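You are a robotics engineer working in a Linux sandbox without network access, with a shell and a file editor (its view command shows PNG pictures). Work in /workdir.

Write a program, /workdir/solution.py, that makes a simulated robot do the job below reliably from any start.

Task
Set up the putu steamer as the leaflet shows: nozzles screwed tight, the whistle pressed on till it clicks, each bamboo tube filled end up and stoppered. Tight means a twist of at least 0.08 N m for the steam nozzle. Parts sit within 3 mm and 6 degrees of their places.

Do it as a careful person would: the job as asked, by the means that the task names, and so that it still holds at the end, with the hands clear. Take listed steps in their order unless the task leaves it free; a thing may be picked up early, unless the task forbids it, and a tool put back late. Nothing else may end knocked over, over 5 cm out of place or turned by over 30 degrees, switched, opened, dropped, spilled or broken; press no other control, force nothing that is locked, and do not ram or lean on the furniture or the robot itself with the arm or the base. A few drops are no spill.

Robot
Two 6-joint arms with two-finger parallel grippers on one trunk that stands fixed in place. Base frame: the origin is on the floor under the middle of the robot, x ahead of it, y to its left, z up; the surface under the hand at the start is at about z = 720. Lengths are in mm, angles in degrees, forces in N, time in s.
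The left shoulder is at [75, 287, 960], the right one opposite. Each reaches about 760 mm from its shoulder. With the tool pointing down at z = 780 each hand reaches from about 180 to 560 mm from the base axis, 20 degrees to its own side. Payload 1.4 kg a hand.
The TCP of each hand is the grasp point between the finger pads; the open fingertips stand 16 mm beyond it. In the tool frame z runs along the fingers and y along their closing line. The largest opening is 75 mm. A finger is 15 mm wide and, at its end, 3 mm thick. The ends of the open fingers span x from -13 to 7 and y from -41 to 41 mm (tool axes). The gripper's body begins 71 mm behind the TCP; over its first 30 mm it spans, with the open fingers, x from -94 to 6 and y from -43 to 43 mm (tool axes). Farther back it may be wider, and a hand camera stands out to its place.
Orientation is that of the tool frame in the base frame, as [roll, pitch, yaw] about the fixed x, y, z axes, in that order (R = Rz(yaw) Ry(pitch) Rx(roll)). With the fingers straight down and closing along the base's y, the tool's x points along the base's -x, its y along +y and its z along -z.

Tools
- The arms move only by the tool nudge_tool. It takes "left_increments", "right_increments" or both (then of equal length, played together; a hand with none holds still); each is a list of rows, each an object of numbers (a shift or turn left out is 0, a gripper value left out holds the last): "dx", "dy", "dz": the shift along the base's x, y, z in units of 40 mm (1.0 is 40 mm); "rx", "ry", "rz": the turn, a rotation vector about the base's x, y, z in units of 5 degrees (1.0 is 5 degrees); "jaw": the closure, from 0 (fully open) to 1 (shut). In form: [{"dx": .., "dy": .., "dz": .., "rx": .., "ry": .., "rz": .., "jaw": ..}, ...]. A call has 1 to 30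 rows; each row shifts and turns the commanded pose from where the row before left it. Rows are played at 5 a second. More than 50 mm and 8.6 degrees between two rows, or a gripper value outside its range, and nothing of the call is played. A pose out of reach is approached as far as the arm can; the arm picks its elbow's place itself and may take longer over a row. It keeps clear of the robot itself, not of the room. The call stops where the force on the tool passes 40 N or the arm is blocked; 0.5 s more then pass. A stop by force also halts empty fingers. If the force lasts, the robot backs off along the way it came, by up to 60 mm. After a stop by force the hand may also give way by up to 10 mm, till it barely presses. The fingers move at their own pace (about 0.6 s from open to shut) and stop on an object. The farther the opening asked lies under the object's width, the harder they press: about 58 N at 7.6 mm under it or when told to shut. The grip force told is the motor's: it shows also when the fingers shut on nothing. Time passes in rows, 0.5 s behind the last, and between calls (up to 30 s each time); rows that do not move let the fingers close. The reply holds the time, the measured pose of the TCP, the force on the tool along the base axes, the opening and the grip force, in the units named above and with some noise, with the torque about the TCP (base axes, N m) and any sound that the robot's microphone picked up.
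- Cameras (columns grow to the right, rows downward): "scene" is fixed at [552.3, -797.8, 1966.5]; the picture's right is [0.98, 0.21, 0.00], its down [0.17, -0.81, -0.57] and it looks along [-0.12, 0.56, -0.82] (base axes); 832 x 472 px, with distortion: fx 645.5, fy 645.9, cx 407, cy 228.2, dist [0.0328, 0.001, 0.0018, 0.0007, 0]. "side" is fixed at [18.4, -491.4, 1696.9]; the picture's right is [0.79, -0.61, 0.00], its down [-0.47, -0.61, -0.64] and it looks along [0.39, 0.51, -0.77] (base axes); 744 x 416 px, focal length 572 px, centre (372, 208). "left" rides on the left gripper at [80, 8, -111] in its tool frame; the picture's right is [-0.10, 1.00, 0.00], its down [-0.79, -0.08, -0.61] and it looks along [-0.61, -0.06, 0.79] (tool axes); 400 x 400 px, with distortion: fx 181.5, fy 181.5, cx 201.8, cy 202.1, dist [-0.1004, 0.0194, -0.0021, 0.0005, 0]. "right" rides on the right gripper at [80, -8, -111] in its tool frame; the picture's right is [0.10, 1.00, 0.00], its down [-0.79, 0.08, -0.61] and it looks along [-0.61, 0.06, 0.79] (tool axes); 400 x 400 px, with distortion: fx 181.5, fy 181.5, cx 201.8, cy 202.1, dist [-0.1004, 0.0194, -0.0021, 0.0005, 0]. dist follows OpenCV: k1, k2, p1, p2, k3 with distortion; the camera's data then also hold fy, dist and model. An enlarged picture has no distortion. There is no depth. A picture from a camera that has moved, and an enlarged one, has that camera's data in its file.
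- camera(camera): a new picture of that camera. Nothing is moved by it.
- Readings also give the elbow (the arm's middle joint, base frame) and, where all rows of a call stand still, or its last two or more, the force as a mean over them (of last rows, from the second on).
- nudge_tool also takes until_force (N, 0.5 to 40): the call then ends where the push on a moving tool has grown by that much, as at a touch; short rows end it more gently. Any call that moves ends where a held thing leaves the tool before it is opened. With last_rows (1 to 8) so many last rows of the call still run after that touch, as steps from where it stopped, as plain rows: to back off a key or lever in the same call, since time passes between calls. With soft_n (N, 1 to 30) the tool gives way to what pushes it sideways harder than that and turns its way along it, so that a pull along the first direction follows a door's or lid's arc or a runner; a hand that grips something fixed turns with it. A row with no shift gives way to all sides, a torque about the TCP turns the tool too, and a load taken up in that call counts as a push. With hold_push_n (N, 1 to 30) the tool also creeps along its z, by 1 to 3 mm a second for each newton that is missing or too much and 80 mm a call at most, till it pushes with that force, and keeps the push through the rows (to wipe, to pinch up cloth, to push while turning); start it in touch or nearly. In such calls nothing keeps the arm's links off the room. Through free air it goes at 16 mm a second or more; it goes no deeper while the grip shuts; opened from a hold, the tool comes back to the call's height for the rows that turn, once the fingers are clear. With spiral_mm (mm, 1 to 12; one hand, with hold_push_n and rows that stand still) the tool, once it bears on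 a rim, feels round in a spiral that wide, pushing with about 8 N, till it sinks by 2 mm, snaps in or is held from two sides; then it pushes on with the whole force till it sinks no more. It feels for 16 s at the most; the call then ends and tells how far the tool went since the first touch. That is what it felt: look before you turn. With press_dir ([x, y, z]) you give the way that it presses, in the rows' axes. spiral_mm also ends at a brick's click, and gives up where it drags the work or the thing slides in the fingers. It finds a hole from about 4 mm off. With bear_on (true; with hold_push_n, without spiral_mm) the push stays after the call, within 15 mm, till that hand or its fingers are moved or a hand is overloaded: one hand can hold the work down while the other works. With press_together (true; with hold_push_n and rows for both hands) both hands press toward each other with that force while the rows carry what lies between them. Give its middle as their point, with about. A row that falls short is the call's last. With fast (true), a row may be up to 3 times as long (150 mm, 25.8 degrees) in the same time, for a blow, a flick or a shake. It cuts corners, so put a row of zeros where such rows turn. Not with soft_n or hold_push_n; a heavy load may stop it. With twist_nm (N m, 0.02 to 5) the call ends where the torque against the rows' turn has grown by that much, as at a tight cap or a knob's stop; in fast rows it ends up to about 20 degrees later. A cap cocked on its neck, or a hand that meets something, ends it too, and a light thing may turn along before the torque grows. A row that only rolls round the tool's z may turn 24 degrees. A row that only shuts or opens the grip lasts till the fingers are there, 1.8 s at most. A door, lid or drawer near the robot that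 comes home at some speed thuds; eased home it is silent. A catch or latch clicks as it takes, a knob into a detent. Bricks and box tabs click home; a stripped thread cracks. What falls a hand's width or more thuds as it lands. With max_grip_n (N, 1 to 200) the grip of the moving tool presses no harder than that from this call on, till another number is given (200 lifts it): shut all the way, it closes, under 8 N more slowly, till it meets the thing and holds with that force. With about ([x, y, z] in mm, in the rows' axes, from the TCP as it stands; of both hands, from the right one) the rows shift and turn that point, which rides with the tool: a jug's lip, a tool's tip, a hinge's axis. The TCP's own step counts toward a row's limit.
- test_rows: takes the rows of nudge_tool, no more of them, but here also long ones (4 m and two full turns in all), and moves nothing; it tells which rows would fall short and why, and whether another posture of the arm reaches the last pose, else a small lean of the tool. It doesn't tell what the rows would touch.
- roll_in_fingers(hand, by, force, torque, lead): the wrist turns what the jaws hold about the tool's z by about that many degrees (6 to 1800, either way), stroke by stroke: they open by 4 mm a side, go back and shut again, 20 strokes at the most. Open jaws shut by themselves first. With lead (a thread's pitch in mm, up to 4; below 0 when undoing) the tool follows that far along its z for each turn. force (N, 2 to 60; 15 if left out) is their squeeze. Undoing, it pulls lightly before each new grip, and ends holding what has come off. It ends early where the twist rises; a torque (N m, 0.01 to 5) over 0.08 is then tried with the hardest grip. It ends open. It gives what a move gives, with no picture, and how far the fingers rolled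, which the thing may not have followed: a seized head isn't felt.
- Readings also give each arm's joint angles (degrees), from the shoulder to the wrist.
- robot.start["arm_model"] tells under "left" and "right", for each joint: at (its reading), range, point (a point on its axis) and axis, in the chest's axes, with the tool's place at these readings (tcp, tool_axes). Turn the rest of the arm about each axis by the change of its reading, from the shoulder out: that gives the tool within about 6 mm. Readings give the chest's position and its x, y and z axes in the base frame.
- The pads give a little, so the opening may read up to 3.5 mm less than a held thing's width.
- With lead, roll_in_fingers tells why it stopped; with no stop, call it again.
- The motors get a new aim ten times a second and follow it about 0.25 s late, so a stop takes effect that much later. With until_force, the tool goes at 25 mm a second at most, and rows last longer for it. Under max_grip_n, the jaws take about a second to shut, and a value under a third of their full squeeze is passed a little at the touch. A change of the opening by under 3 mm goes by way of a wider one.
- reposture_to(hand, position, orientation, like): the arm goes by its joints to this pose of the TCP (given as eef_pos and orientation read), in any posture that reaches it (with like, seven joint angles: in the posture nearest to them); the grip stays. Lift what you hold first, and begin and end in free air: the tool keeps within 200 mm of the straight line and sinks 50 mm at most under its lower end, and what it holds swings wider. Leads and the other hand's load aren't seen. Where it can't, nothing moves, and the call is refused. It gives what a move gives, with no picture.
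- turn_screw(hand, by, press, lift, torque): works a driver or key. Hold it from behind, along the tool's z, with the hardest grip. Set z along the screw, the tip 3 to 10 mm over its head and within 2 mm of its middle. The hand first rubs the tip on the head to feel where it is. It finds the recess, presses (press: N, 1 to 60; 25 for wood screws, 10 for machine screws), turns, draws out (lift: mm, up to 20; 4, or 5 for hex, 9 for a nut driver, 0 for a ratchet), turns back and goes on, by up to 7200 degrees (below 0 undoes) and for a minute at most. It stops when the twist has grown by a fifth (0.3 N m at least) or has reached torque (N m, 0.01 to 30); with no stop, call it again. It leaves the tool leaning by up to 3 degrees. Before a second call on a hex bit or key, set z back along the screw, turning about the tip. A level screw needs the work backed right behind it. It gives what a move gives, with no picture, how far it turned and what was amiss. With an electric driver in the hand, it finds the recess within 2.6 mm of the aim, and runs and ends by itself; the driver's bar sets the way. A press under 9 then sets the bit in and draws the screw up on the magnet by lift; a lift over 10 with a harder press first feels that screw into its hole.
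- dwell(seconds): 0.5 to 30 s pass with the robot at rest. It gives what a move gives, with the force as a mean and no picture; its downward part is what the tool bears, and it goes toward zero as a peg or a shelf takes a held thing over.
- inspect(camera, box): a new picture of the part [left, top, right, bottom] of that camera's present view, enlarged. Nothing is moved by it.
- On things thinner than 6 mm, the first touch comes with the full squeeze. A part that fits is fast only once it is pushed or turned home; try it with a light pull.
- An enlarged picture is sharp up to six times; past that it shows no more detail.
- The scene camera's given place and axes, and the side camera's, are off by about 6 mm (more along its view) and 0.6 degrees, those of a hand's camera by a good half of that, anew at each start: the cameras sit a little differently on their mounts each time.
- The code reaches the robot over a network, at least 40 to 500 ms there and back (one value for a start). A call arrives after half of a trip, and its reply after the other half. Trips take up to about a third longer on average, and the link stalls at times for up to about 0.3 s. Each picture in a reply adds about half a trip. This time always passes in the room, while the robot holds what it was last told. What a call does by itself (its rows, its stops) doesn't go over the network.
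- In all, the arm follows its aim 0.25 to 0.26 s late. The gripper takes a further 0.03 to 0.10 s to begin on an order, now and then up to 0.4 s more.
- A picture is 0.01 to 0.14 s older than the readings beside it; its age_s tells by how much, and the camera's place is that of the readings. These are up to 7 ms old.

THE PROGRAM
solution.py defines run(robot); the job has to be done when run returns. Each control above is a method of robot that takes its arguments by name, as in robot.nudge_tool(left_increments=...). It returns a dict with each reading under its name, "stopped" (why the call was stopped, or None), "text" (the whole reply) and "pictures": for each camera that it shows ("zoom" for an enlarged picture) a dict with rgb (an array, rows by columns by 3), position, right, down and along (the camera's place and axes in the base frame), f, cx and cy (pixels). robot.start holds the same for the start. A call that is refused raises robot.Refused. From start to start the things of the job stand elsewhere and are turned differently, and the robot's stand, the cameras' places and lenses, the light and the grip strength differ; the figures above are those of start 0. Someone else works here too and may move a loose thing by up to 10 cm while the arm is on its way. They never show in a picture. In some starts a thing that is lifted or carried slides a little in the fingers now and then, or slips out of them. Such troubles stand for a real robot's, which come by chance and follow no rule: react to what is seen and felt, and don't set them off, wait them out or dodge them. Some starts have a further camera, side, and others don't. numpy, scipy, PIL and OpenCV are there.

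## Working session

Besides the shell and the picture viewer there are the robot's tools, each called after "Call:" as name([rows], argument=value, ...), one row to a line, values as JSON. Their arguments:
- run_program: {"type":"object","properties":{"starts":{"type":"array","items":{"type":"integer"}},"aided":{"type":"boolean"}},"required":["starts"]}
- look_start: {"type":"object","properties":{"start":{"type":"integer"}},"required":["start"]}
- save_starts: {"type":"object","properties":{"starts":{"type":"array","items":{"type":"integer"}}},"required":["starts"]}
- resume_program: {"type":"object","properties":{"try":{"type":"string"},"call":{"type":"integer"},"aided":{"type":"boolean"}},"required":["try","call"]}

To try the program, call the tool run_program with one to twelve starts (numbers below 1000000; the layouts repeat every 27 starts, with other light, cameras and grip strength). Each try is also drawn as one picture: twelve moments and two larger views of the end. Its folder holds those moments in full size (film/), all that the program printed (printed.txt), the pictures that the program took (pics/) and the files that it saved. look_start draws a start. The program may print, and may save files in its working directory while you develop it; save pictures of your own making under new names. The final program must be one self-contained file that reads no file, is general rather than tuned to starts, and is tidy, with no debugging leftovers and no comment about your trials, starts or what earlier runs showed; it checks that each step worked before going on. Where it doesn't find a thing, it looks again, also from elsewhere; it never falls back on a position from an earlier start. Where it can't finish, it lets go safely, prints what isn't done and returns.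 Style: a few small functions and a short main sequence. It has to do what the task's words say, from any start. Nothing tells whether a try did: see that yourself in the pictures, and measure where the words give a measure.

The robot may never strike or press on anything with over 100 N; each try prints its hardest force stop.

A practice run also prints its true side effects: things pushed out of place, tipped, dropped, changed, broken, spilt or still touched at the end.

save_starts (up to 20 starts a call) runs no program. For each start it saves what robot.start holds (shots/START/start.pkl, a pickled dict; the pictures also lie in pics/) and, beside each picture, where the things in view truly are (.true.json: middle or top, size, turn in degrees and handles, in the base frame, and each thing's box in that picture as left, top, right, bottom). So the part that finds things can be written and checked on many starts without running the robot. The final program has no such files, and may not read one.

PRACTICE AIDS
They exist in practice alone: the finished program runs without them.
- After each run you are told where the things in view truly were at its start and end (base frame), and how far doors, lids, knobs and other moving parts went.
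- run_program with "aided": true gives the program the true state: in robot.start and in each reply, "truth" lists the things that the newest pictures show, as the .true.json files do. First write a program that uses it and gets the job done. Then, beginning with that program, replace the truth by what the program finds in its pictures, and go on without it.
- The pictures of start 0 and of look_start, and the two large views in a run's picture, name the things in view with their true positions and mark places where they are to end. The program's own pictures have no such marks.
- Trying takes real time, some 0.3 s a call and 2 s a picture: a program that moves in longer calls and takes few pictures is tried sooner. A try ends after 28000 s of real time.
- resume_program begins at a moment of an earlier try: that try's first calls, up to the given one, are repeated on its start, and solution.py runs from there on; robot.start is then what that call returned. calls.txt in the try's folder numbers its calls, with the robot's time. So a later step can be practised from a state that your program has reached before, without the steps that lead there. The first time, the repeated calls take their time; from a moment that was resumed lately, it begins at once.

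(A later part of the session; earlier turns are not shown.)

```bash
cd /workdir; cat src/a_geometry.py src/b_vision.py
```

```text
"""Sets up the putu steamer: lid, nozzles, whistle, bamboo tubes, stoppers.

Things are found and measured by fitting their outlines to the edges in pictures. Each arm
corrects its own readings from those fits, and a held part is steered to its place by sight.
Lengths are in mm and angles in degrees; a pose is a 4 x 4 matrix.
"""
from contextlib import suppress
from dataclasses import dataclass
from functools import cached_property, lru_cache
from itertools import product

import cv2
import numpy as np
from numpy.linalg import inv, norm
from scipy.ndimage import label, minimum_filter1d
from scipy.optimize import least_squares
from scipy.spatial import ConvexHull
from scipy.spatial.transform import Rotation

TABLE = 720.0
CLUTTER = TABLE + 70    # no loose part stands taller
ORIGIN = np.zeros(3)
RNG = np.random.default_rng(0)


class Setback(Exception):
    """A step did not work out as it should."""


class Impasse(Exception):
    """The job cannot go on."""


# ---------------------------------------------------------------- poses

def turn(axes, angles):
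    return Rotation.from_euler(axes, angles, degrees=True).as_matrix()


def pose(place=ORIGIN, axes=np.eye(3)):
    T = np.zeros(np.broadcast_shapes(np.shape(place)[:-1], np.shape(axes)[:-2]) + (4, 4))
    T[..., :3, :3], T[..., :3, 3], T[..., 3, 3] = axes, place, 1
    return T


def apply(T, points):
    return np.asarray(points) @ T[:3, :3].T + T[:3, 3]


def raised(T, height):
    return pose((0, 0, height)) @ T


def offset(A, B, point=ORIGIN):
    """The shift of a point riding on A, and the turn, that take A to B."""
    spin = Rotation.from_matrix(B[:3, :3] @ A[:3, :3].T).as_rotvec(degrees=True)
    return np.r_[apply(B, point) - apply(A, point), spin]


def nudged(T, step, point=ORIGIN):
    """T after such a shift and turn."""
    centre, R = apply(T, point), Rotation.from_rotvec(step[3:], degrees=True).as_matrix()
    return pose(centre + step[:3] - R @ centre, R) @ T


def bearing(vector):
    return np.degrees(np.arctan2(vector[1], vector[0]))


def flat(vector):
    """The level direction in which a vector points."""
    return turn("z", bearing(vector))[:, 0]


def tilt(T):
    return np.degrees(np.arccos(np.clip(T[2, 2], -1, 1)))


def spread(mm, degrees, lever=ORIGIN):
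    """Likely errors of a pose, one a column; the turns act on it through a lever."""
    S = np.diag(np.r_[np.ones(3) * mm, np.ones(3) * degrees])
    S[:3, 3:] = np.cross(np.radians(S[3:, 3:]), lever).T
    return S


# ---------------------------------------------------------------- shapes

class Shape:
    """A body made of convex pieces, each given by its corners."""

    def __init__(self, *pieces, step=2.5, creases=True, shown=lambda a, b: True):
        self.planes, edges = [], []
        for corners in pieces:
            hull = ConvexHull(corners)
            faces = hull.equations
            self.planes.append(np.unique(faces.round(6), axis=0))
            for i, j in np.argwhere(hull.neighbors > np.arange(len(faces))[:, None]):
                normals = faces[i, :3], faces[hull.neighbors[i, j], :3]
                a, b = corners[np.delete(hull.simplices[i], j)]
                if np.dot(*normals) < 0.9999 and shown(a, b):
                    n = max(1, round(norm(b - a) / step))
                    edges += [(a + (b - a) * (k + 0.5) / n, (b - a) / n, *normals) for k in range(n)]
        self.points, self.tangents, *self.normals = np.array(edges).transpose(1, 0, 2)
        self.sharp = creases & ((self.normals[0] * self.normals[1]).sum(1) < 0.7)
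        self.corners = np.vstack(pieces)
        self.middle = (self.corners.min(0) + self.corners.max(0)) / 2
        self.size = 2 * norm(self.corners - self.middle, axis=1).max()

    def hides(self, points, eye, grown=-0.05):
        """For each point, whether the body stands between it and the eye."""
        hidden = np.zeros(len(points), bool)
        for faces in self.planes:
            rate = (eye - points) @ faces[:, :3].T + 1e-9
            t = (grown - points @ faces[:, :3].T - faces[:, 3]) / rate
            hidden |= np.where(rate < 0, t, 0).max(1, initial=0) < np.where(rate > 0, t, 1).min(1, initial=1)
        return hidden

    def outline(self, eye):
        """Indices of the edge points that the eye sees as silhouette or crease."""
        one, other = (((eye - self.points) * n).sum(1) > 0 for n in self.normals)
        i = np.flatnonzero((one != other) | (one & self.sharp))
        return i[~self.hides(self.points[i], eye)]

    def distance(self, points):
        """How far these points are from the body, at least."""
        gaps = norm(points - self.middle, axis=-1) - self.size / 2
        near = gaps < 80
        gaps[near] = np.min([(points[near] @ faces[:, :3].T + faces[:, 3]).max(1) for faces in self.planes], 0)
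        return gaps


def lathe(*profile, at=ORIGIN, sides=40):
    """Corners of a round piece with this profile of (radius, height) pairs."""
    a = np.arange(sides) * 2 * np.pi / sides
    ring = np.c_[np.cos(a), np.sin(a), 0 * a] * (1 + (np.pi / sides) ** 2 / 4)
    return np.vstack([ring * r + (0, 0, z) for r, z in profile]) + at


def dome(radius, top, fillet):
    return [(radius - fillet * (1 - np.cos(a)), top - fillet * (1 - np.sin(a)))
            for a in np.radians([0, 30, 60, 90])]


def disc(radius, height, sides=40):
    return lathe((radius, height), (radius, height + 0.02), sides=sides)


def block(xs, ys, zs):
    return np.array(list(product(xs, ys, zs)), float)


def slab(half_x, half_y, zs, fillet):
    return np.vstack([lathe(*[(fillet, z) for z in zs], sides=12,
                            at=(i * (half_x - fillet), j * (half_y - fillet), 0))
                      for i, j in product((1, -1), repeat=2)])


@lru_cache
def fingers(opening):
    """Both fingers in the tool's frame."""
    cuts = [block((-5.3, 5.2), (0, 2.6), [14.2]), block((-31.4, 6.1), (1.1, 7.4), [-14.8]),
            block((-46.7, 7.5), (1.7, 13), [-31.8]), block((-88, 9), (2.5, 24), [-52])]
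    pieces = [(np.vstack(pair) + (0, opening / 2, 0)) * (1, side, 1)
              for side in (1, -1) for pair in zip(cuts, cuts[1:])]
    return Shape(*pieces, block((-94, 9), (-45, 45), (-90, -52)), step=1.5, creases=False,
                 shown=lambda a, b: min(a[2], b[2]) > -40 and (a[2] != b[2] or a[2] > 0))


STUDS = [(-28, 70, 0), (-28, 0, 0), (-28, -70, 0)]
PIPE = (36, -86, 0)
LID_SEAT = (0, 0, 83)
STOPPER_SEAT = (0, 0, 56)
HANDLE = np.array([30, 0, 32])
SHAPES = {
    "boiler": Shape(slab(64, 109.3, (1, 79.6), 2), block((-65.2, -65.1), (-60, 60), (25, 55)), step=4),
    "lid": Shape(block((-68, 68), (-113, 113), (-3, 0)), block((-62, 62), (-107, 107), (-10.5, -3)),
                 *[lathe((3.8, 0), (3.8, 8.5), (2.9, 10), at=stud, sides=16) for stud in STUDS],
                 lathe((4, 0), (4, 11), (3, 12), at=PIPE, sides=16),
                 *[lathe((5.5, 0), (5.5, 26), at=(30, y, 0), sides=16) for y in (45, -45)],
                 lathe((5.5, -39), (5.5, 39), sides=16) @ turn("x", 90) + HANDLE,
                 shown=lambda a, b: min(a[2], b[2]) < 20 or norm(a - b) > 10),
    "nozzle": Shape(lathe((12.95, 0), (12.95, 12)), lathe((9, 12), (4.45, 26), sides=24), disc(2.5, 26, 12)),
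    "whistle": Shape(lathe((9, 0), (9, 28)), lathe((11, 27.8), *dome(11, 36, 3)), disc(4, 36, 16)),
    "tube": Shape(lathe((19, 0), (19, 64)), lathe((19.4, 17.5), (19.4, 21)), disc(14, 64), disc(14, -0.02)),
    "stopper": Shape(lathe((12, 0), (12, 8)), lathe((20, 8), *dome(20, 14, 1)),
                     lathe((7, 14), (7, 22), sides=24), lathe((9, 22), *dome(9, 32, 2.8), sides=24)),
    "tray": Shape(*[block((84 * side, 87.5 * side), (-163, 163), (0, 12)) for side in (1, -1)],
                  *[block((-80, 80), (166.5 * side, 170 * side), (0, 12)) for side in (1, -1)],
                  step=6, creases=False, shown=lambda a, b: (abs(a + b) >= (175, 340, 99)).any()),
    "leaflet": Shape(np.array([(x, y, z) for x, z in ((0, 0), (150, 260), (220, 0)) for y in (-210.0, 210.0)]),
                     step=6, shown=lambda a, b: max(a[0], b[0]) < 200),
    "stand": Shape(block((-90, 182), (-450, 450), (805, 862)), step=99),
    "wrist": Shape(block((-90, 0), (-35, 35), (-270, -90)), step=99),
    "hand": Shape(np.vstack([block((-6, 6), (-14, 14), [14]), block((-94, 10), (-50, 50), [-55])]),
                  block((-98, 10), (-50, 50), (-270, -55)), block((10, 100), (-20, 20), (-135, -100)), step=99),
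}


GREEN, RED = (1.08, 1, 1.15), (1, 1.45, 1.3)    # how much the colour's own channel exceeds each of the three
MARKS = {
    "boiler": (block([-65.2], range(-55, 56, 10), range(28, 53, 4)), GREEN),
    "tray": (block((-78, 78), range(-150, 151, 20), [5]), RED),
    "tube": (lathe((3, 64), (6, 64), (9, 64), (12, 64), sides=10), GREEN),
}


@dataclass(eq=False)
class Thing:
    kind: str
    T: np.ndarray
    tried: tuple = ()    # the closing lines of grasps that went wrong

    @property
    def shape(self):
        return SHAPES[self.kind]

    @property
    def middle(self):
        return apply(self.T, self.shape.middle)

    @property
    def levelled(self):
        """The pose, set upright if it is nearly so."""
        if tilt(self.T) > (3 if self.kind == "lid" else 10):
            return self.T
        return nudged(self.T, np.r_[ORIGIN, np.degrees(np.cross(self.T[:3, 2], (0, 0, 1)))], self.shape.middle)


# ---------------------------------------------------------------- pictures

def camera_pose(picture):
    axes = np.array([picture["right"], picture["down"], picture["along"]]).T
    return pose(picture["position"], Rotation.from_matrix(axes).as_matrix())


def enlarged(robot, camera, point, size):
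    """A picture of a ball of this size round a point given in the camera's frame."""
    lens = robot.start["pictures"][camera]
    limits = np.array(lens["rgb"].shape[1::-1])
    k1, k2 = lens.get("dist", (0, 0))[:2]
    ray = point[:2] / max(point[2], 1)
    centre = ray * (1 + k1 * ray @ ray + k2 * (ray @ ray) ** 2) * lens["f"] + (lens["cx"], lens["cy"])
    half = np.clip(size / 2 / max(point[2], 1) * lens["f"], limits.min() / 12, limits.min() / 2)
    centre = np.clip(centre, half, limits - half)
    box = np.r_[centre - half, centre + half].round().astype(int).tolist()
    return robot.inspect(camera=camera, box=box)["pictures"]["zoom"]


class View:
    """A picture without distortion, its camera's pose, and the (shape, pose) pairs in the way."""

    def __init__(self, picture, T, blockers=()):
        self.rgb, self.f, self.T, self.blockers = picture["rgb"], picture["f"], T, list(blockers)
        self.centre = np.array([picture["cx"], picture["cy"]]) - 0.5
        self.size = np.array(self.rgb.shape[1::-1])

    def project(self, points):
        p = (points - self.T[:3, 3]) @ self.T[:3, :3]
        return p[..., :2] / np.maximum(p[..., 2:], 1) * self.f + self.centre

    def sees(self, points):
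        pixels = self.project(points)
        seen = ((pixels > 3) & (pixels < self.size - 4)).all(1)
        for shape, T in self.blockers:
            seen[seen] = ~shape.hides(apply(inv(T), points[seen]), apply(inv(T), self.T[:3, 3]), 0.4)
        return seen

    def shows(self, shape, T):
        """Whether enough of a body's outline is in sight to tell it by."""
        i = shape.outline(apply(inv(T), self.T[:3, 3]))
        lengths = norm(shape.tangents[i], axis=1)
        return lengths @ self.sees(apply(T, shape.points[i])) > min(0.6 * lengths.sum(), 600)

    def tinted(self, thing):
        """Whether a thing shows its colour: the boiler's label, a tray's floor, a tube's filling."""
        marks, tint = MARKS[thing.kind]
        points = apply(thing.T, marks)
        x, y = self.project(points[self.sees(points)]).round().astype(int).T
        colours = (cv2.blur(self.rgb, (3, 3))[y, x] + 12.0) * tint
        return np.sum(colours.argmax(1) == np.argmin(tint)) > 0.15 * len(x)

    @cached_property
    def slopes(self):
        """Gradients of brightness and of two colour contrasts, in units of the picture's grain."""
        image = cv2.GaussianBlur(np.sqrt(self.rgb.astype(np.float32) + 4), (0, 0), 0.9)
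        image = image @ np.float32([[1, 1, 1], [1, -1, 0], [0.5, 0.5, -1]]).T
        dx, dy = cv2.Scharr(image, -1, 1, 0), cv2.Scharr(image, -1, 0, 1)
        grain = np.percentile(np.hypot(dx, dy)[::3, ::3], 40, axis=(0, 1))
        grain = np.float32(np.maximum(grain, (1.2, 0.5, 0.5)))
        return dx / grain, dy / grain

    @cached_property
    def edge_distances(self):
        """For eight directions, how far each pixel is from an edge that runs that way."""
        best = np.hypot(*self.slopes).argmax(2)[..., None]
        dx, dy = (np.take_along_axis(slope, best, 2)[..., 0] for slope in self.slopes)
        edge = cv2.Canny(np.int16(dx * 50), np.int16(dy * 50), 160, 250, L2gradient=True) > 0
        way = np.arctan2(dy, dx) * 8 / np.pi
        return np.array([cv2.distanceTransform(np.uint8(~(edge & (abs((way - k + 4) % 8 - 4) < 1))),
                                               cv2.DIST_L2, 3) for k in range(8)]).clip(0, 99)

    def outline(self, shape, T):
        """Visible edge points: places, normals in the picture, weights, and pixel motion per nudge."""
        i = shape.outline(apply(inv(T), self.T[:3, 3]))
        i = i[self.sees(apply(T, shape.points[i]))]
        points = apply(T, shape.points[i])
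        pixels = self.project(points)
        along = (self.project(points + 0.01 * shape.tangents[i] @ T[:3, :3].T) - pixels) * 100
        length = norm(along, axis=1) + 1e-9
        moves = [*np.eye(3), *(np.cross(np.radians(a), points - apply(T, shape.middle)) for a in np.eye(3))]
        motion = np.stack([self.project(points + 0.01 * move) - pixels for move in moves], 2) * 100
        return points, along[:, ::-1] * (1, -1) / length[:, None], np.minimum(length / 8, 1), motion

    def closeness(self, pixels, normals, blur):
        """From 0 to 1, how near these pixels lie to edges with these normals."""
        way = np.round(np.arctan2(normals[:, 1], normals[:, 0]) * 8 / np.pi).astype(int) % 8
        x, y = np.moveaxis(np.clip(pixels + 0.5, 0, self.size - 1).astype(int), -1, 0)
        return np.exp(-0.5 * (self.edge_distances[way, y, x] / blur) ** 2)

    def crossings(self, pixels, normals, reach):
        """Where, and how clearly, edges cross the normals within reach of these pixels."""
        steps = np.arange(-reach - 1.0, reach + 2)
        line = pixels[:, None] + steps[:, None] * normals[:, None]
        aside = (normals[:, ::-1] * (1, -1))[:, None]
        slope = np.mean([np.stack([cv2.remap(s, np.float32(line + k * aside), None, cv2.INTER_LINEAR)
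                                   for s in self.slopes], -1) for k in (-1.5, 0, 1.5)], 0)
        across = norm((slope * normals[:, None, None]).sum(-1), axis=-1)
        a, b, c = across[:, :-2], across[:, 1:-1], across[:, 2:]
        peak = (b > a) & (b >= c) & ((slope[:, 1:-1] ** 2).sum((2, 3)) < 1.3 * b * b + 2)
        return steps[1:-1] + peak * 0.5 * (c - a) / np.maximum(2 * b - a - c, 1e-6), peak * b**4 / (b**4 + 81)


def rough_fit(shape, view, T, S):
    """The pose within the errors S of T whose outline lies nearest to the picture's edges."""
    points, normals, weights, motion = view.outline(shape, T)
    if weights.sum() < 3:
        return T
    some = slice(None, None, len(points) // 150 + 1)
    pixels, normals, weights, motion = view.project(points[some]), normals[some], weights[some], motion[some] @ S
    power, ways = np.linalg.eigh(np.einsum("nik,nil->kl", motion, motion) / len(motion))
    tries = np.vstack([np.zeros(6), RNG.normal(size=(2500, 6))])
    for blur in np.geomspace(max(np.sqrt(power.sum()) / 6, 2), 1.5, 6):
        score = view.closeness(pixels + (motion @ tries.T).transpose(2, 0, 1), normals, blur) @ weights
        best = tries[np.argsort(0.004 * (tries**2).sum(1) - score / weights.sum())[:30]]
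        scatter = RNG.normal(size=(600, 6)) * np.minimum(0.4, 0.6 * blur / np.sqrt(abs(power) + 1e-9))
        tries = np.vstack([best, np.repeat(best, 20, 0) + scatter @ ways.T])
    return nudged(T, S @ best[0], shape.middle)


def fine_fit(shape, views, T, expected, S):
    """The pose near T that fits the edges best, the share of its outline found, and its covariance."""
    prior = inv(S @ S.T)
    for blur in (3, 2, 1.2, 0.8):
        found = []
        for view in views:
            points, normals, weights, motion = view.outline(shape, T)
            if len(points):
                found.append((np.einsum("ni,nik->nk", normals, motion), weights,
                              *view.crossings(view.project(points), normals, int(3 * blur) + 1)))
        if not found:
            return T, 0.0, S @ S.T
        motion, weights, places, clarity = (np.concatenate(x) for x in zip(*found))
        step, strayed = np.zeros(6), offset(expected, T, shape.middle)
        for _ in range(6):
            pull = clarity * np.exp(-0.5 * ((places - (motion @ step)[:, None]) / blur) ** 2)
            share = weights / (pull.sum(1) + 0.3) / (2 * blur) ** 2
            firmness = motion.T @ (motion * (share * pull.sum(1))[:, None]) + prior
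            step = np.linalg.solve(firmness, motion.T @ (share * (pull * places).sum(1)) - prior @ strayed)
        T = nudged(T, step, shape.middle)
    hits = (clarity * np.exp(-0.5 * ((places - (motion @ step)[:, None]) / 1.2) ** 2)).max(1)
    return T, hits @ weights / (weights.sum() + 2), inv(firmness)


def locate(shape, views, expected, S):
    """As fine_fit, begun both at the expected pose and at the result of a wider search."""
    starts = [expected] + [rough_fit(shape, views[0], expected, S * k) for k in (0.6, 1.2)]
    return max((fine_fit(shape, views, T, expected, S) for T in starts),
               key=lambda fit: fit[1] - 0.003 * norm(inv(S) @ offset(expected, fit[0], shape.middle)) ** 2)


def sweep(shape, view, T, cell):
    """The best shift of T within a square of the table, and how well the outline matches there."""
    if not view.shows(shape, T):
        return 0.0, T
    points, normals, weights, motion = view.outline(shape, T)
    some = np.searchsorted(weights.cumsum(), np.linspace(0, weights.sum(), 60, endpoint=False))
    line = np.linspace(-cell / 2, cell / 2, 27)
    shifts = block(line, line, [0])
    blur = max(1.5, norm(motion[0, :, :2]) * cell / 50)
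    scores = view.closeness(view.project(points[some] + shifts[:, None]), normals[some], blur).mean(1)
    return scores.max(), pose(shifts[scores.argmax()]) @ T


def scan(kind, view, centre, tile, rests, askew):
    """(quality, Thing) for the likeliest places of a thing that rests on a square tile of the table."""
    shape, line = SHAPES[kind], np.array([-1, 0, 1]) * tile / 3
    hits = [sweep(shape, view, pose(centre + cell) @ rest, tile / 3) for cell in block(line, line, [0]) for rest in rests]
    best = sorted(hits, key=lambda hit: -hit[0])[:4]
    fits = [locate(shape, [view], T, spread(2 + shape.size / 60, askew)) for score, T in best if score > 0.4]
    return [(quality, Thing(kind, T)) for T, quality, _ in fits]
```

```bash
cd /workdir; cat src/c_arm.py src/d_plan.py src/e_bench.py
```

```text
# ---------------------------------------------------------------- arms

LINKS = np.array([264, 252.24, 74])
ELBOW = 13.76
WRIST = np.array([-44, 0, -166.3])
PAD = np.array([2, 0, 12])      # where the fingers hold a small part,
DEEP = np.array([-9, 0, -7])    # and where the lid's handle
DOWN = np.diag([-1.0, 1, -1])
AHEAD = np.array([0, 25, 95, 60, 0, 0])
LOWEST = np.array([-130, -80, 38, -87, -85, -116])
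HIGHEST = np.array([130, 115, 168, 87, 85, 116])


def forward(base, q):
    """Tool poses from joint angles: swing, shoulder, elbow, and the wrist's pitch, tilt and roll."""
    slopes = np.radians(np.cumsum(q[..., 1:4], -1) - (0, ELBOW, 0))
    swing, out = np.radians(q[..., 0]), 20 + np.sin(slopes) @ LINKS
    axes = turn("ZY", np.stack([q[..., 0], q[..., 1:4].sum(-1) - 180], -1)) @ turn("XZ", q[..., 4:]) @ DOWN
    wrist = np.stack([out * np.cos(swing), out * np.sin(swing), np.cos(slopes) @ LINKS], -1)
    return pose(base + wrist - axes @ WRIST, axes)


def backward(base, T, straightest=0.93):
    """Joint angles for tool poses; for a pose out of reach, those of the arm stretched toward it."""
    upper, fore, last = LINKS
    x, y, z = (T[..., :3, :3] @ WRIST + T[..., :3, 3] - base).T
    swing = np.arctan2(y, x)
    level = turn("zy", np.degrees([-swing, 0 * swing]).T) @ T[..., :3, :3] @ DOWN
    pitch, side, roll = Rotation.from_matrix(level).as_euler("YXZ").T
    out, up = np.hypot(x, y) - 20 + last * np.sin(pitch), z + last * np.cos(pitch)
    bend = np.arccos(np.clip((out**2 + up**2 - upper**2 - fore**2) / (2 * upper * fore), -1, straightest))
    shoulder = np.arctan2(out, up) - np.arctan2(fore * np.sin(bend), upper + fore * np.cos(bend))
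    elbow = bend + np.radians(ELBOW)
    return np.degrees([swing, shoulder, elbow, pitch + np.pi - shoulder - elbow, side, roll]).T


def tool(place, heading, lean):
    """The tool's pose with the fingers leaning from straight down toward a heading."""
    return pose(place, turn("ZY", (heading, -lean)) @ DOWN)


class Arm:
    """One arm. Its poses are true ones: the readings corrected by what its camera has shown."""

    def __init__(self, robot, name):
        self.robot, self.name, self.side = robot, name, 1 if name == "left" else -1
        self.base = np.array([60, 300 * self.side, 960])
        self.load, self.hold, self.heard = None, pose(), ""
        self.correct(np.zeros(15))
        self.note(robot.start)
        self.mount = self.given_mount = inv(self.reading) @ camera_pose(robot.start["pictures"][name])

    def correct(self, errors):
        """Sets the errors of the six joints, of the place of a tool held straight ahead, and of the tool itself."""
        drift = (forward(self.base, AHEAD + errors[:6]) - forward(self.base, AHEAD))[:3, 3]
        self.zeros, self.foot, self.flange = errors[:6], self.base + errors[6:9] - drift, nudged(pose(), errors[9:])

    def pose_at(self, q):
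        return forward(self.foot, q + self.zeros) @ self.flange

    def joints_for(self, T):
        return backward(self.foot, T @ inv(self.flange)) - self.zeros

    @property
    def q(self):
        return backward(self.base, self.reading, straightest=1)

    @property
    def T(self):
        return self.pose_at(self.q)

    @property
    def fingers(self):
        return fingers(round(self.width))

    def note(self, reply):
        self.reading = pose(reply[f"{self.name}_eef_pos"], turn("xyz", reply[f"{self.name}_orientation"]))
        self.width, self.weight = reply[f"{self.name}_width"], -reply[f"{self.name}_contact_force"][2]
        self.heard += str(reply.get("heard") or "")
        if self.load:
            self.load.T = self.T @ self.hold

    def send(self, rows, **options):
        try:
            reply = self.robot.nudge_tool(**{f"{self.name}_increments": rows + [{}, {}]}, **options)
        except self.robot.Refused as refusal:
            raise Setback(f"a move of the {self.name} arm was refused") from refusal
        self.note(reply)
        if self.load and self.width < 6:
            raise Setback(f"the {self.load.kind} slipped out of the fingers")
        return reply["stopped"]

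    def look(self, point, size):
        """A view of a ball of this size from the hand's camera, once the arm has come to rest."""
        for _ in range(4):
            picture = enlarged(self.robot, self.name, apply(inv(self.T @ self.mount), point), size)
            before, self.reading = self.reading, camera_pose(picture) @ inv(self.given_mount)
            if norm(offset(before, self.reading) / np.repeat((2.5, 0.4), 3)) < 1:
                break
            self.send([{}] * 4)
        return View(picture, self.T @ self.mount)

    def follow(self, postures, **options):
        """Goes through these joint angles, one a row; tells why it was stopped, if it was."""
        path = [self.reading, *forward(self.base, postures)]
        rows = [dict(zip(("dx", "dy", "dz", "rx", "ry", "rz"), (offset(A, B) / np.repeat((40, 5), 3)).tolist()))
                for A, B in zip(path, path[1:])]
        for i in range(0, len(rows), 28):
            if stopped := self.send(rows[i:i + 28], **options):
                return stopped
        return None

    def glide(self, goal, pace=12.0, **options):
        """Moves straight to a pose, by so many mm a row."""
        step = offset(self.T, goal, PAD)
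        n = int(max(norm(step[:3]) / pace, norm(step[3:]) / 5)) + 1
        return self.follow(self.joints_for(np.array([nudged(self.T, step * (i + 1) / n, PAD) for i in range(n)])),
                           **options)

    def settle(self, goal):
        """Moves to a near pose, arriving from above so that the joints' friction always acts alike."""
        above, there = self.joints_for(np.array([raised(goal, 6), goal]))
        rows = int(norm(offset(self.T, raised(goal, 6))) / 6) + 1
        self.follow(np.vstack([np.linspace(self.q, above, rows + 1)[1:],
                               there + np.outer((1, 0.6, 0.3, 0.12, 0), above - there)]), until_force=15)

    def touch_down(self, depth):
        """Sinks until something bears the tool, which should be at this depth; then it no longer presses."""
        floor = self.T[2, 3] - depth
        for force in (5, 6, 8, 10):
            before = self.T[2, 3]
            self.glide(raised(self.T, min(floor - before, 0) - 8), 0.8, until_force=force)
            if self.T[2, 3] < floor + 2.5 or (self.T[2, 3] > before - 1 and force > 5):
                break

    def press(self, force, **options):
        self.send([{}] * 8, hold_push_n=force, press_dir=[0, 0, -1], **options)
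        self.glide(raised(self.T, -8), 0.8, until_force=1)

    def jaws(self, opening, force=200):
        for _ in range(6):
            before = self.width
            self.send([{"jaw": float(np.clip(1 - opening / 75, 0, 1))}], max_grip_n=force)
            if min(abs(self.width - opening), abs(self.width - before)) < 1:
                break


# ---------------------------------------------------------------- planning

@dataclass
class Handling:
    height: float    # where the pads hold the part
    width: float
    force: float
    hover: float     # how far the hand keeps off before it takes the part and after it lets go
    entry: float     # the part's height over its place when it meets what it goes on,
    slips_to: float  # and when it has slid on as far as it does by itself
    aims: tuple = ((-0.8, 0), (-2, 0), (0.4, 0), (-3.2, 0), (1.6, 0))    # (farther, aside) for each try


HANDLING = {
    "lid": Handling(32, 11, 58, 50, 11, 0, tuple(sorted(product((0, -3, 3), repeat=2), key=norm))),
    "nozzle": Handling(8.5, 26, 28, 45, 10, 4),
    "whistle": Handling(27, 22, 40, 40, 12, 0),
    "tube": Handling(42, 38, 25, 50, 12, 0),
    "stopper": Handling(24.5, 18, 30, 35, 8, 0),
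}
SPINS = pose(axes=turn("zy", block(range(0, 360, 10), [0], [0])[:, :2]))


def hand_balls(opening):
    """Balls (x, y, z, radius) in the tool's frame that hold the fingers, the gripper and its camera."""
    finger = [(0, 1, 10.5, 4), (0, 1, 3, 5), (2, 3, -8, 6), (-16, 3, -8, 6), *product((0, -19, -38), [6], [-27], [9])]
    return np.array([*[(x, side * (y + opening / 2), z, r) for x, y, z, r in finger for side in (1, -1)],
                     *product((-10, -44, -78), (-36, 0, 36), [-64], [23]),
                     *product((-22, -66), (-20, 20), (-100, -140), [38]),
                     (-44, 0, -190, 55), (-44, 0, -240, 55),
                     (20, 0, -114, 19), (50, 0, -116, 19), (86, 0, -119, 26)])


def clearance(poses, balls, obstacles, floor=TABLE):
    """For each tool pose, how far these balls stay from the floor and the obstacles."""
    centres = np.einsum("pij,nj->pni", poses[:, :3, :3], balls[:, :3]) + poses[:, None, :3, 3]
    gaps = [thing.shape.distance(apply(inv(thing.T), centres)) for thing in obstacles]
    return (np.min([centres[..., 2] - floor, *gaps], 0) - balls[:, 3]).min(1)


def backed(T, distance):
    """The tool drawn back as nearly upward as it can be without moving along the closing line."""
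    closing = T[..., :3, 1]
    way = (0, 0, 1) - closing * closing[..., 2:]
    return pose(way / (norm(way, axis=-1, keepdims=True) + 1e-9) * distance) @ T


def leeway(arm, poses):
    """Near 1 for poses well within the joints' ranges, below 0 for those outside."""
    q = arm.joints_for(poses)
    return np.tanh(np.c_[q - LOWEST, HIGHEST - q, (arm.side * q[:, 0] + 75) / 2].min(1) / 10)


def comfort(arm, poses, kind, obstacles):
    """For tool poses at a part: up to 1 where there is room to work, below 0 where there is none."""
    handling, worst = HANDLING[kind], np.ones(len(poses))
    balls = np.vstack([hand_balls(handling.width + 18), hand_balls(handling.width + 3)[:2]])
    for T in (poses, backed(poses, handling.hover)):
        worst = np.minimum(worst, leeway(arm, T))
        free = worst > 0
        worst[free] = np.minimum(worst[free], (clearance(T[free], balls, obstacles) + 2) / 9)
    return worst


def in_sight(arm, poses, point, obstacles):
    eyes = (poses @ arm.mount)[:, :3, 3]
    points = np.tile(point, (len(eyes), 1))
    return ~np.any([t.shape.hides(apply(inv(t.T), points), apply(inv(t.T), eyes), 4) for t in obstacles
                    if t.shape.distance(apply(inv(t.T), points[:1])) > 4], 0)


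def grips(kind):
    """(tool pose in the part's frame, how awkward that is) for each way to hold a part."""
    if kind == "lid":
        return [(pose(HANDLE, turn("y", -roll)) @ tool(ORIGIN, heading, lean) @ pose(-DEEP), (roll + abs(lean)) / 400)
                for roll in range(0, 51, 10) for heading in (-90, 90) for lean in (-15, 0, 15, 30)]
    return [(tool((0, 0, HANDLING[kind].height), 0, lean) @ pose(-PAD), abs(lean - 30) / 300)
            for lean in (*range(-130, 20, 10), *range(20, 70, 5), 47, *range(70, 101, 10))]


def stance(arm, part, grip, obstacles, sweep=1):
    """The best turn of a part's pose about its own axis for this grip, and how good it is."""
    turned = part.T @ (SPINS[:1] if part.kind == "lid" else SPINS)
    poses = turned @ grip
    room = comfort(arm, poses, part.kind, obstacles)
    merit = np.max([minimum_filter1d(room, n, mode="wrap") * n / sweep for n in (sweep, sweep // 2 + 1)], 0)
    if merit.max() > 0:
        merit *= 1 - abs(arm.joints_for(poses)[:, 5]) / 1000
        merit *= np.where(in_sight(arm, poses, part.middle, obstacles), 1, 0.5)
        for line in part.tried:
            merit *= 1 - 0.7 * (poses[:, :3, 1] @ line) ** 12
    return merit.max(), turned[merit.argmax()]


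@dataclass
class Leg:
    """One carry of a part: by which arm and grip, from which pose to which."""
    merit: float
    part: Thing
    arm: Arm
    grip: np.ndarray
    source: np.ndarray
    target: np.ndarray


def best_leg(arms, part, target, things, sweep=1):
    legs, placed, obstacles = [], Thing(part.kind, target), [t for t in things if t is not part]
    for arm, (grip, awkward) in product(arms, grips(part.kind)):
        taking, start = stance(arm, part, grip, obstacles)
        putting, end = stance(arm, placed, grip, obstacles, sweep) if taking > 0 else (taking, target)
        legs.append(Leg(min(taking, putting) * (1 - awkward), part, arm, grip, start, end))
    return max(legs, key=lambda leg: leg.merit)


def vantage(arm, point, heading, slope, obstacles):
    """A free pose from which the hand's camera looks at a point, as near as can be from this direction."""
    choices = block(range(-90, 91, 15), (-15, 0, 15, 30), (260, 320, 380, 440))
    poses = []
    for aside, steeper, distance in choices:
        T = tool(ORIGIN, heading + aside, 70 - slope - steeper)
        eye = point - turn("ZY", (heading + aside, slope + steeper)) @ (distance, 0, 0)
        poses.append(pose(eye - (T @ arm.mount)[:3, 3]) @ T)
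    poses = np.array(poses)
    room = clearance(poses, hand_balls(75), obstacles, CLUTTER)
    merit = np.minimum(np.minimum(leeway(arm, poses), room / 40), 0.8)
    return poses[np.argmax(3 * merit + in_sight(arm, poses, point, obstacles) - abs(choices) @ (0.005, 0.01, 0.002))]


def between(arm, stops):
    """Joint angles from stop to stop, in steps that make one row each."""
    postures = []
    for a, b in zip(stops, stops[1:]):
        poses = forward(arm.base, np.linspace(a, b, 7))
        steps = np.array([offset(A, B) for A, B in zip(poses, poses[1:])])
        n = int(6 * max(norm(steps[:, :3], axis=1).max() / 30, norm(steps[:, 3:], axis=1).max() / 7)) + 1
        postures += list(np.linspace(a, b, n + 1)[1:])
    return np.array(postures)


def route(arm, goal, obstacles):
    """Joint angles along the lowest arch to the goal that keeps well clear of everything."""
    balls = hand_balls(arm.width)
    if arm.load:
        skin = apply(arm.hold, arm.load.shape.points[::9])
        balls = np.vstack([balls, np.c_[skin, np.zeros(len(skin))]])
    routes = []
    for top, drawn_in in product(range(800, 1040, 20), (0, 80)):
        ends = [pose((-drawn_in, 0, max(top - T[2, 3], 0))) @ T for T in (arm.T, goal)]
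        stops = [arm.q, *np.clip(arm.joints_for(np.array([*ends, goal])), LOWEST, HIGHEST)]
        rise, cross, sink = (clearance(arm.pose_at(np.linspace(a, b, n)), balls, obstacles, floor)
                             for a, b, n, floor in zip(stops, stops[1:], (8, 40, 8), (TABLE, CLUTTER, TABLE)))
        room = min(cross.min(), rise.min() + max(25 - rise[0], 0), sink.min() + max(25 - sink[-1], 0))
        routes.append((min(room, 22) - top / 100 - drawn_in / 20, stops))
        if room > 22:
            break
    return between(arm, max(routes, key=lambda r: r[0])[1])


# ---------------------------------------------------------------- the bench

LOOKOUTS = [(320, 330, 0, 15), (380, 300, -25, 40), (400, 110, 35, 15), (380, 500, -35, 15), (480, 330, 0, -10)]
ARM_ERRORS = np.repeat([0.6, 3, 4, 1.5, 0.3], 3)
CLEARLY = 0.5                              # the share of an outline that counts as having seen it
STILL = spread(2, 0.5)                     # the doubt about a thing that was just measured,
STALE = spread((8, 8, 4), (0.5, 0.5, 2))   # measured a while ago or from afar,
MOVED = spread((50, 50, 4), (1, 1, 8))     # has been pushed,
LOOSE = spread(2.5, 3)                     # or is in the fingers


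class Calibration:
    """Estimates both arms' errors from the steamer, which stands level however it is looked at."""

    def __init__(self, arms):
        self.arms, self.count = arms, {arm: 0 for arm in arms}
        self.state = np.r_[0, 0, TABLE, 0, np.zeros(30)]
        self.variance = np.diag(np.r_[999, 999, 1, 99, ARM_ERRORS, ARM_ERRORS] ** 2)

    def loosen(self, x=50, y=50, z=0.2, yaw=10):
        """Allows for the steamer having moved."""
        self.variance += np.diag(np.r_[x, y, z, yaw, ARM_ERRORS / 30, ARM_ERRORS / 30] ** 2)

    def learn(self, arm, seen, middle, covariance):
        """Takes in a pose of the steamer as seen in the tool's frame."""
        q, play = arm.q, spread(0.8, 0.2, apply(arm.T @ seen, middle) - apply(arm.T, WRIST))
        known, measured = (inv(np.linalg.cholesky(c)) for c in (self.variance, covariance + play @ play.T))

        def misfit(state):
            for each, errors in zip(self.arms, state[4:].reshape(2, -1)):
                each.correct(errors)
            steamer = pose(state[:3], turn("z", state[3]))
            return np.r_[known @ (state - self.state), measured @ offset(steamer, arm.pose_at(q) @ seen, middle)]

        for _ in range(2):
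            fit = least_squares(misfit, self.state, method="lm", xtol=1e-6)
            if fit.cost < 20:
                self.state, self.variance = fit.x, inv(fit.jac.T @ fit.jac)
                self.count[arm] += 1
                break
            self.loosen()
        misfit(self.state)


class Bench:
    """The arms and all that is known about the things on the table."""

    def __init__(self, robot):
        self.robot, self.arms = robot, [Arm(robot, "left"), Arm(robot, "right")]
        self.calibration = Calibration(self.arms)
        self.things, self.steamer, self.landmark = [Thing("stand", pose())], [], None

    def other(self, arm):
        return self.arms[arm is self.arms[0]]

    def nearer(self, thing):
        return self.arms[int(thing.T[1, 3] < 0)]

    def loose(self, *kinds):
        return [t for t in self.things if t.kind in (kinds or HANDLING) and t not in self.steamer]

    def attach(self, part):
        """Counts a part to the steamer. The lid hides the boiler, and takes its role as the landmark."""
        self.steamer.append(part)
        if part.kind == "lid":
            self.landmark = part
            self.calibration.state[:3] += LID_SEAT
            self.calibration.loosen(2, 2, 1, 1)

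    def place(self, thing, T):
        """Sets a thing's pose; with the landmark goes the whole steamer."""
        change = T @ inv(thing.T)
        for each in self.steamer if thing is self.landmark else [thing]:
            each.T = change @ each.T

    def obstacles(self, arm, *but):
        return [t for t in self.things if t is not arm.load and t not in but] + [Thing("hand", self.other(arm).T)]

    def travel(self, arm, goal):
        if stopped := arm.follow(route(arm, goal, self.obstacles(arm))):
            raise Setback(f"the {arm.name} arm was stopped: {stopped}")

    def park(self, arm, lookout=LOOKOUTS[0]):
        x, y, heading, lean = lookout
        rest = tool((x, y * arm.side, 1000), heading * arm.side, lean)
        if norm(offset(arm.T, rest)) > 40:
            self.travel(arm, rest)
        if arm.width > 10:
            arm.jaws(3)

    def find_fingers(self, arm):
        """Measures how the hand's camera sits on its mount."""
        arm.jaws(75)
        view = arm.look(arm.T[:3, 3], 135)
        T, quality, _ = locate(arm.fingers, [view], arm.T, spread(6, 0.01))
        if quality < CLEARLY:
            raise Setback(f"the {arm.name} camera does not show the fingers")
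        arm.mount = inv(T) @ view.T

    def blockers(self, arm, but=None):
        return [(arm.fingers, arm.T), (SHAPES["wrist"], arm.T), (SHAPES["hand"], self.other(arm).T),
                *((t.shape, t.T) for t in self.things if t is not but)]

    def measure(self, arm, thing, doubt, views=()):
        """Takes a picture of a thing and fits its outline; gives the picture and the fit."""
        aim = spread(4, 3, thing.middle - arm.T[:3, 3]) * (0.1 + 3.0 ** -self.calibration.count[arm])
        S = np.linalg.cholesky(aim @ aim.T + doubt @ doubt.T)
        views = [arm.look(thing.middle, thing.shape.size + 20 + 2 * norm(S[:3])), *views]
        for view in views:
            view.blockers = self.blockers(arm, thing)
        expected = thing.T if thing is arm.load else thing.levelled
        return views[0], *locate(thing.shape, views, expected, S)

    def sight(self, arm, thing, doubt=STILL, views=()):
        """Brings a thing's pose up to date and gives the picture; a loose part that has gone is forgotten."""
        for wider in (1, 3):
            view, T, quality, covariance = self.measure(arm, thing, doubt * wider, views)
            if quality > CLEARLY:
                break
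        else:
            if thing in self.loose() and thing is not arm.load:
                self.things.remove(thing)
            raise Setback(f"the {thing.kind} is not where it was")
        seen = inv(arm.T) @ T
        if thing is self.landmark and not arm.load:
            depth = np.r_[thing.middle - view.T[:3, 3], ORIGIN] / 200
            self.calibration.learn(arm, seen, thing.shape.middle, covariance + np.outer(depth, depth))
        self.place(thing, arm.T @ seen)
        if thing is arm.load:
            arm.hold = seen
        return view

    def examine(self, arm, thing, inward, slope):
        """Sights a thing from nearby, looking so many degrees inward and down."""
        self.travel(arm, vantage(arm, thing.middle, -arm.side * inward, slope, self.obstacles(arm)))
        return self.sight(arm, thing, 2 * STALE)

    def recheck(self, arm, part):
        """Sights a loose part again if the hand's camera can see its place."""
        if View(self.robot.start["pictures"][arm.name], arm.T @ arm.mount,
                self.blockers(arm, part)).shows(part.shape, part.T):
            with suppress(Setback):
                self.sight(arm, part, STALE)
```

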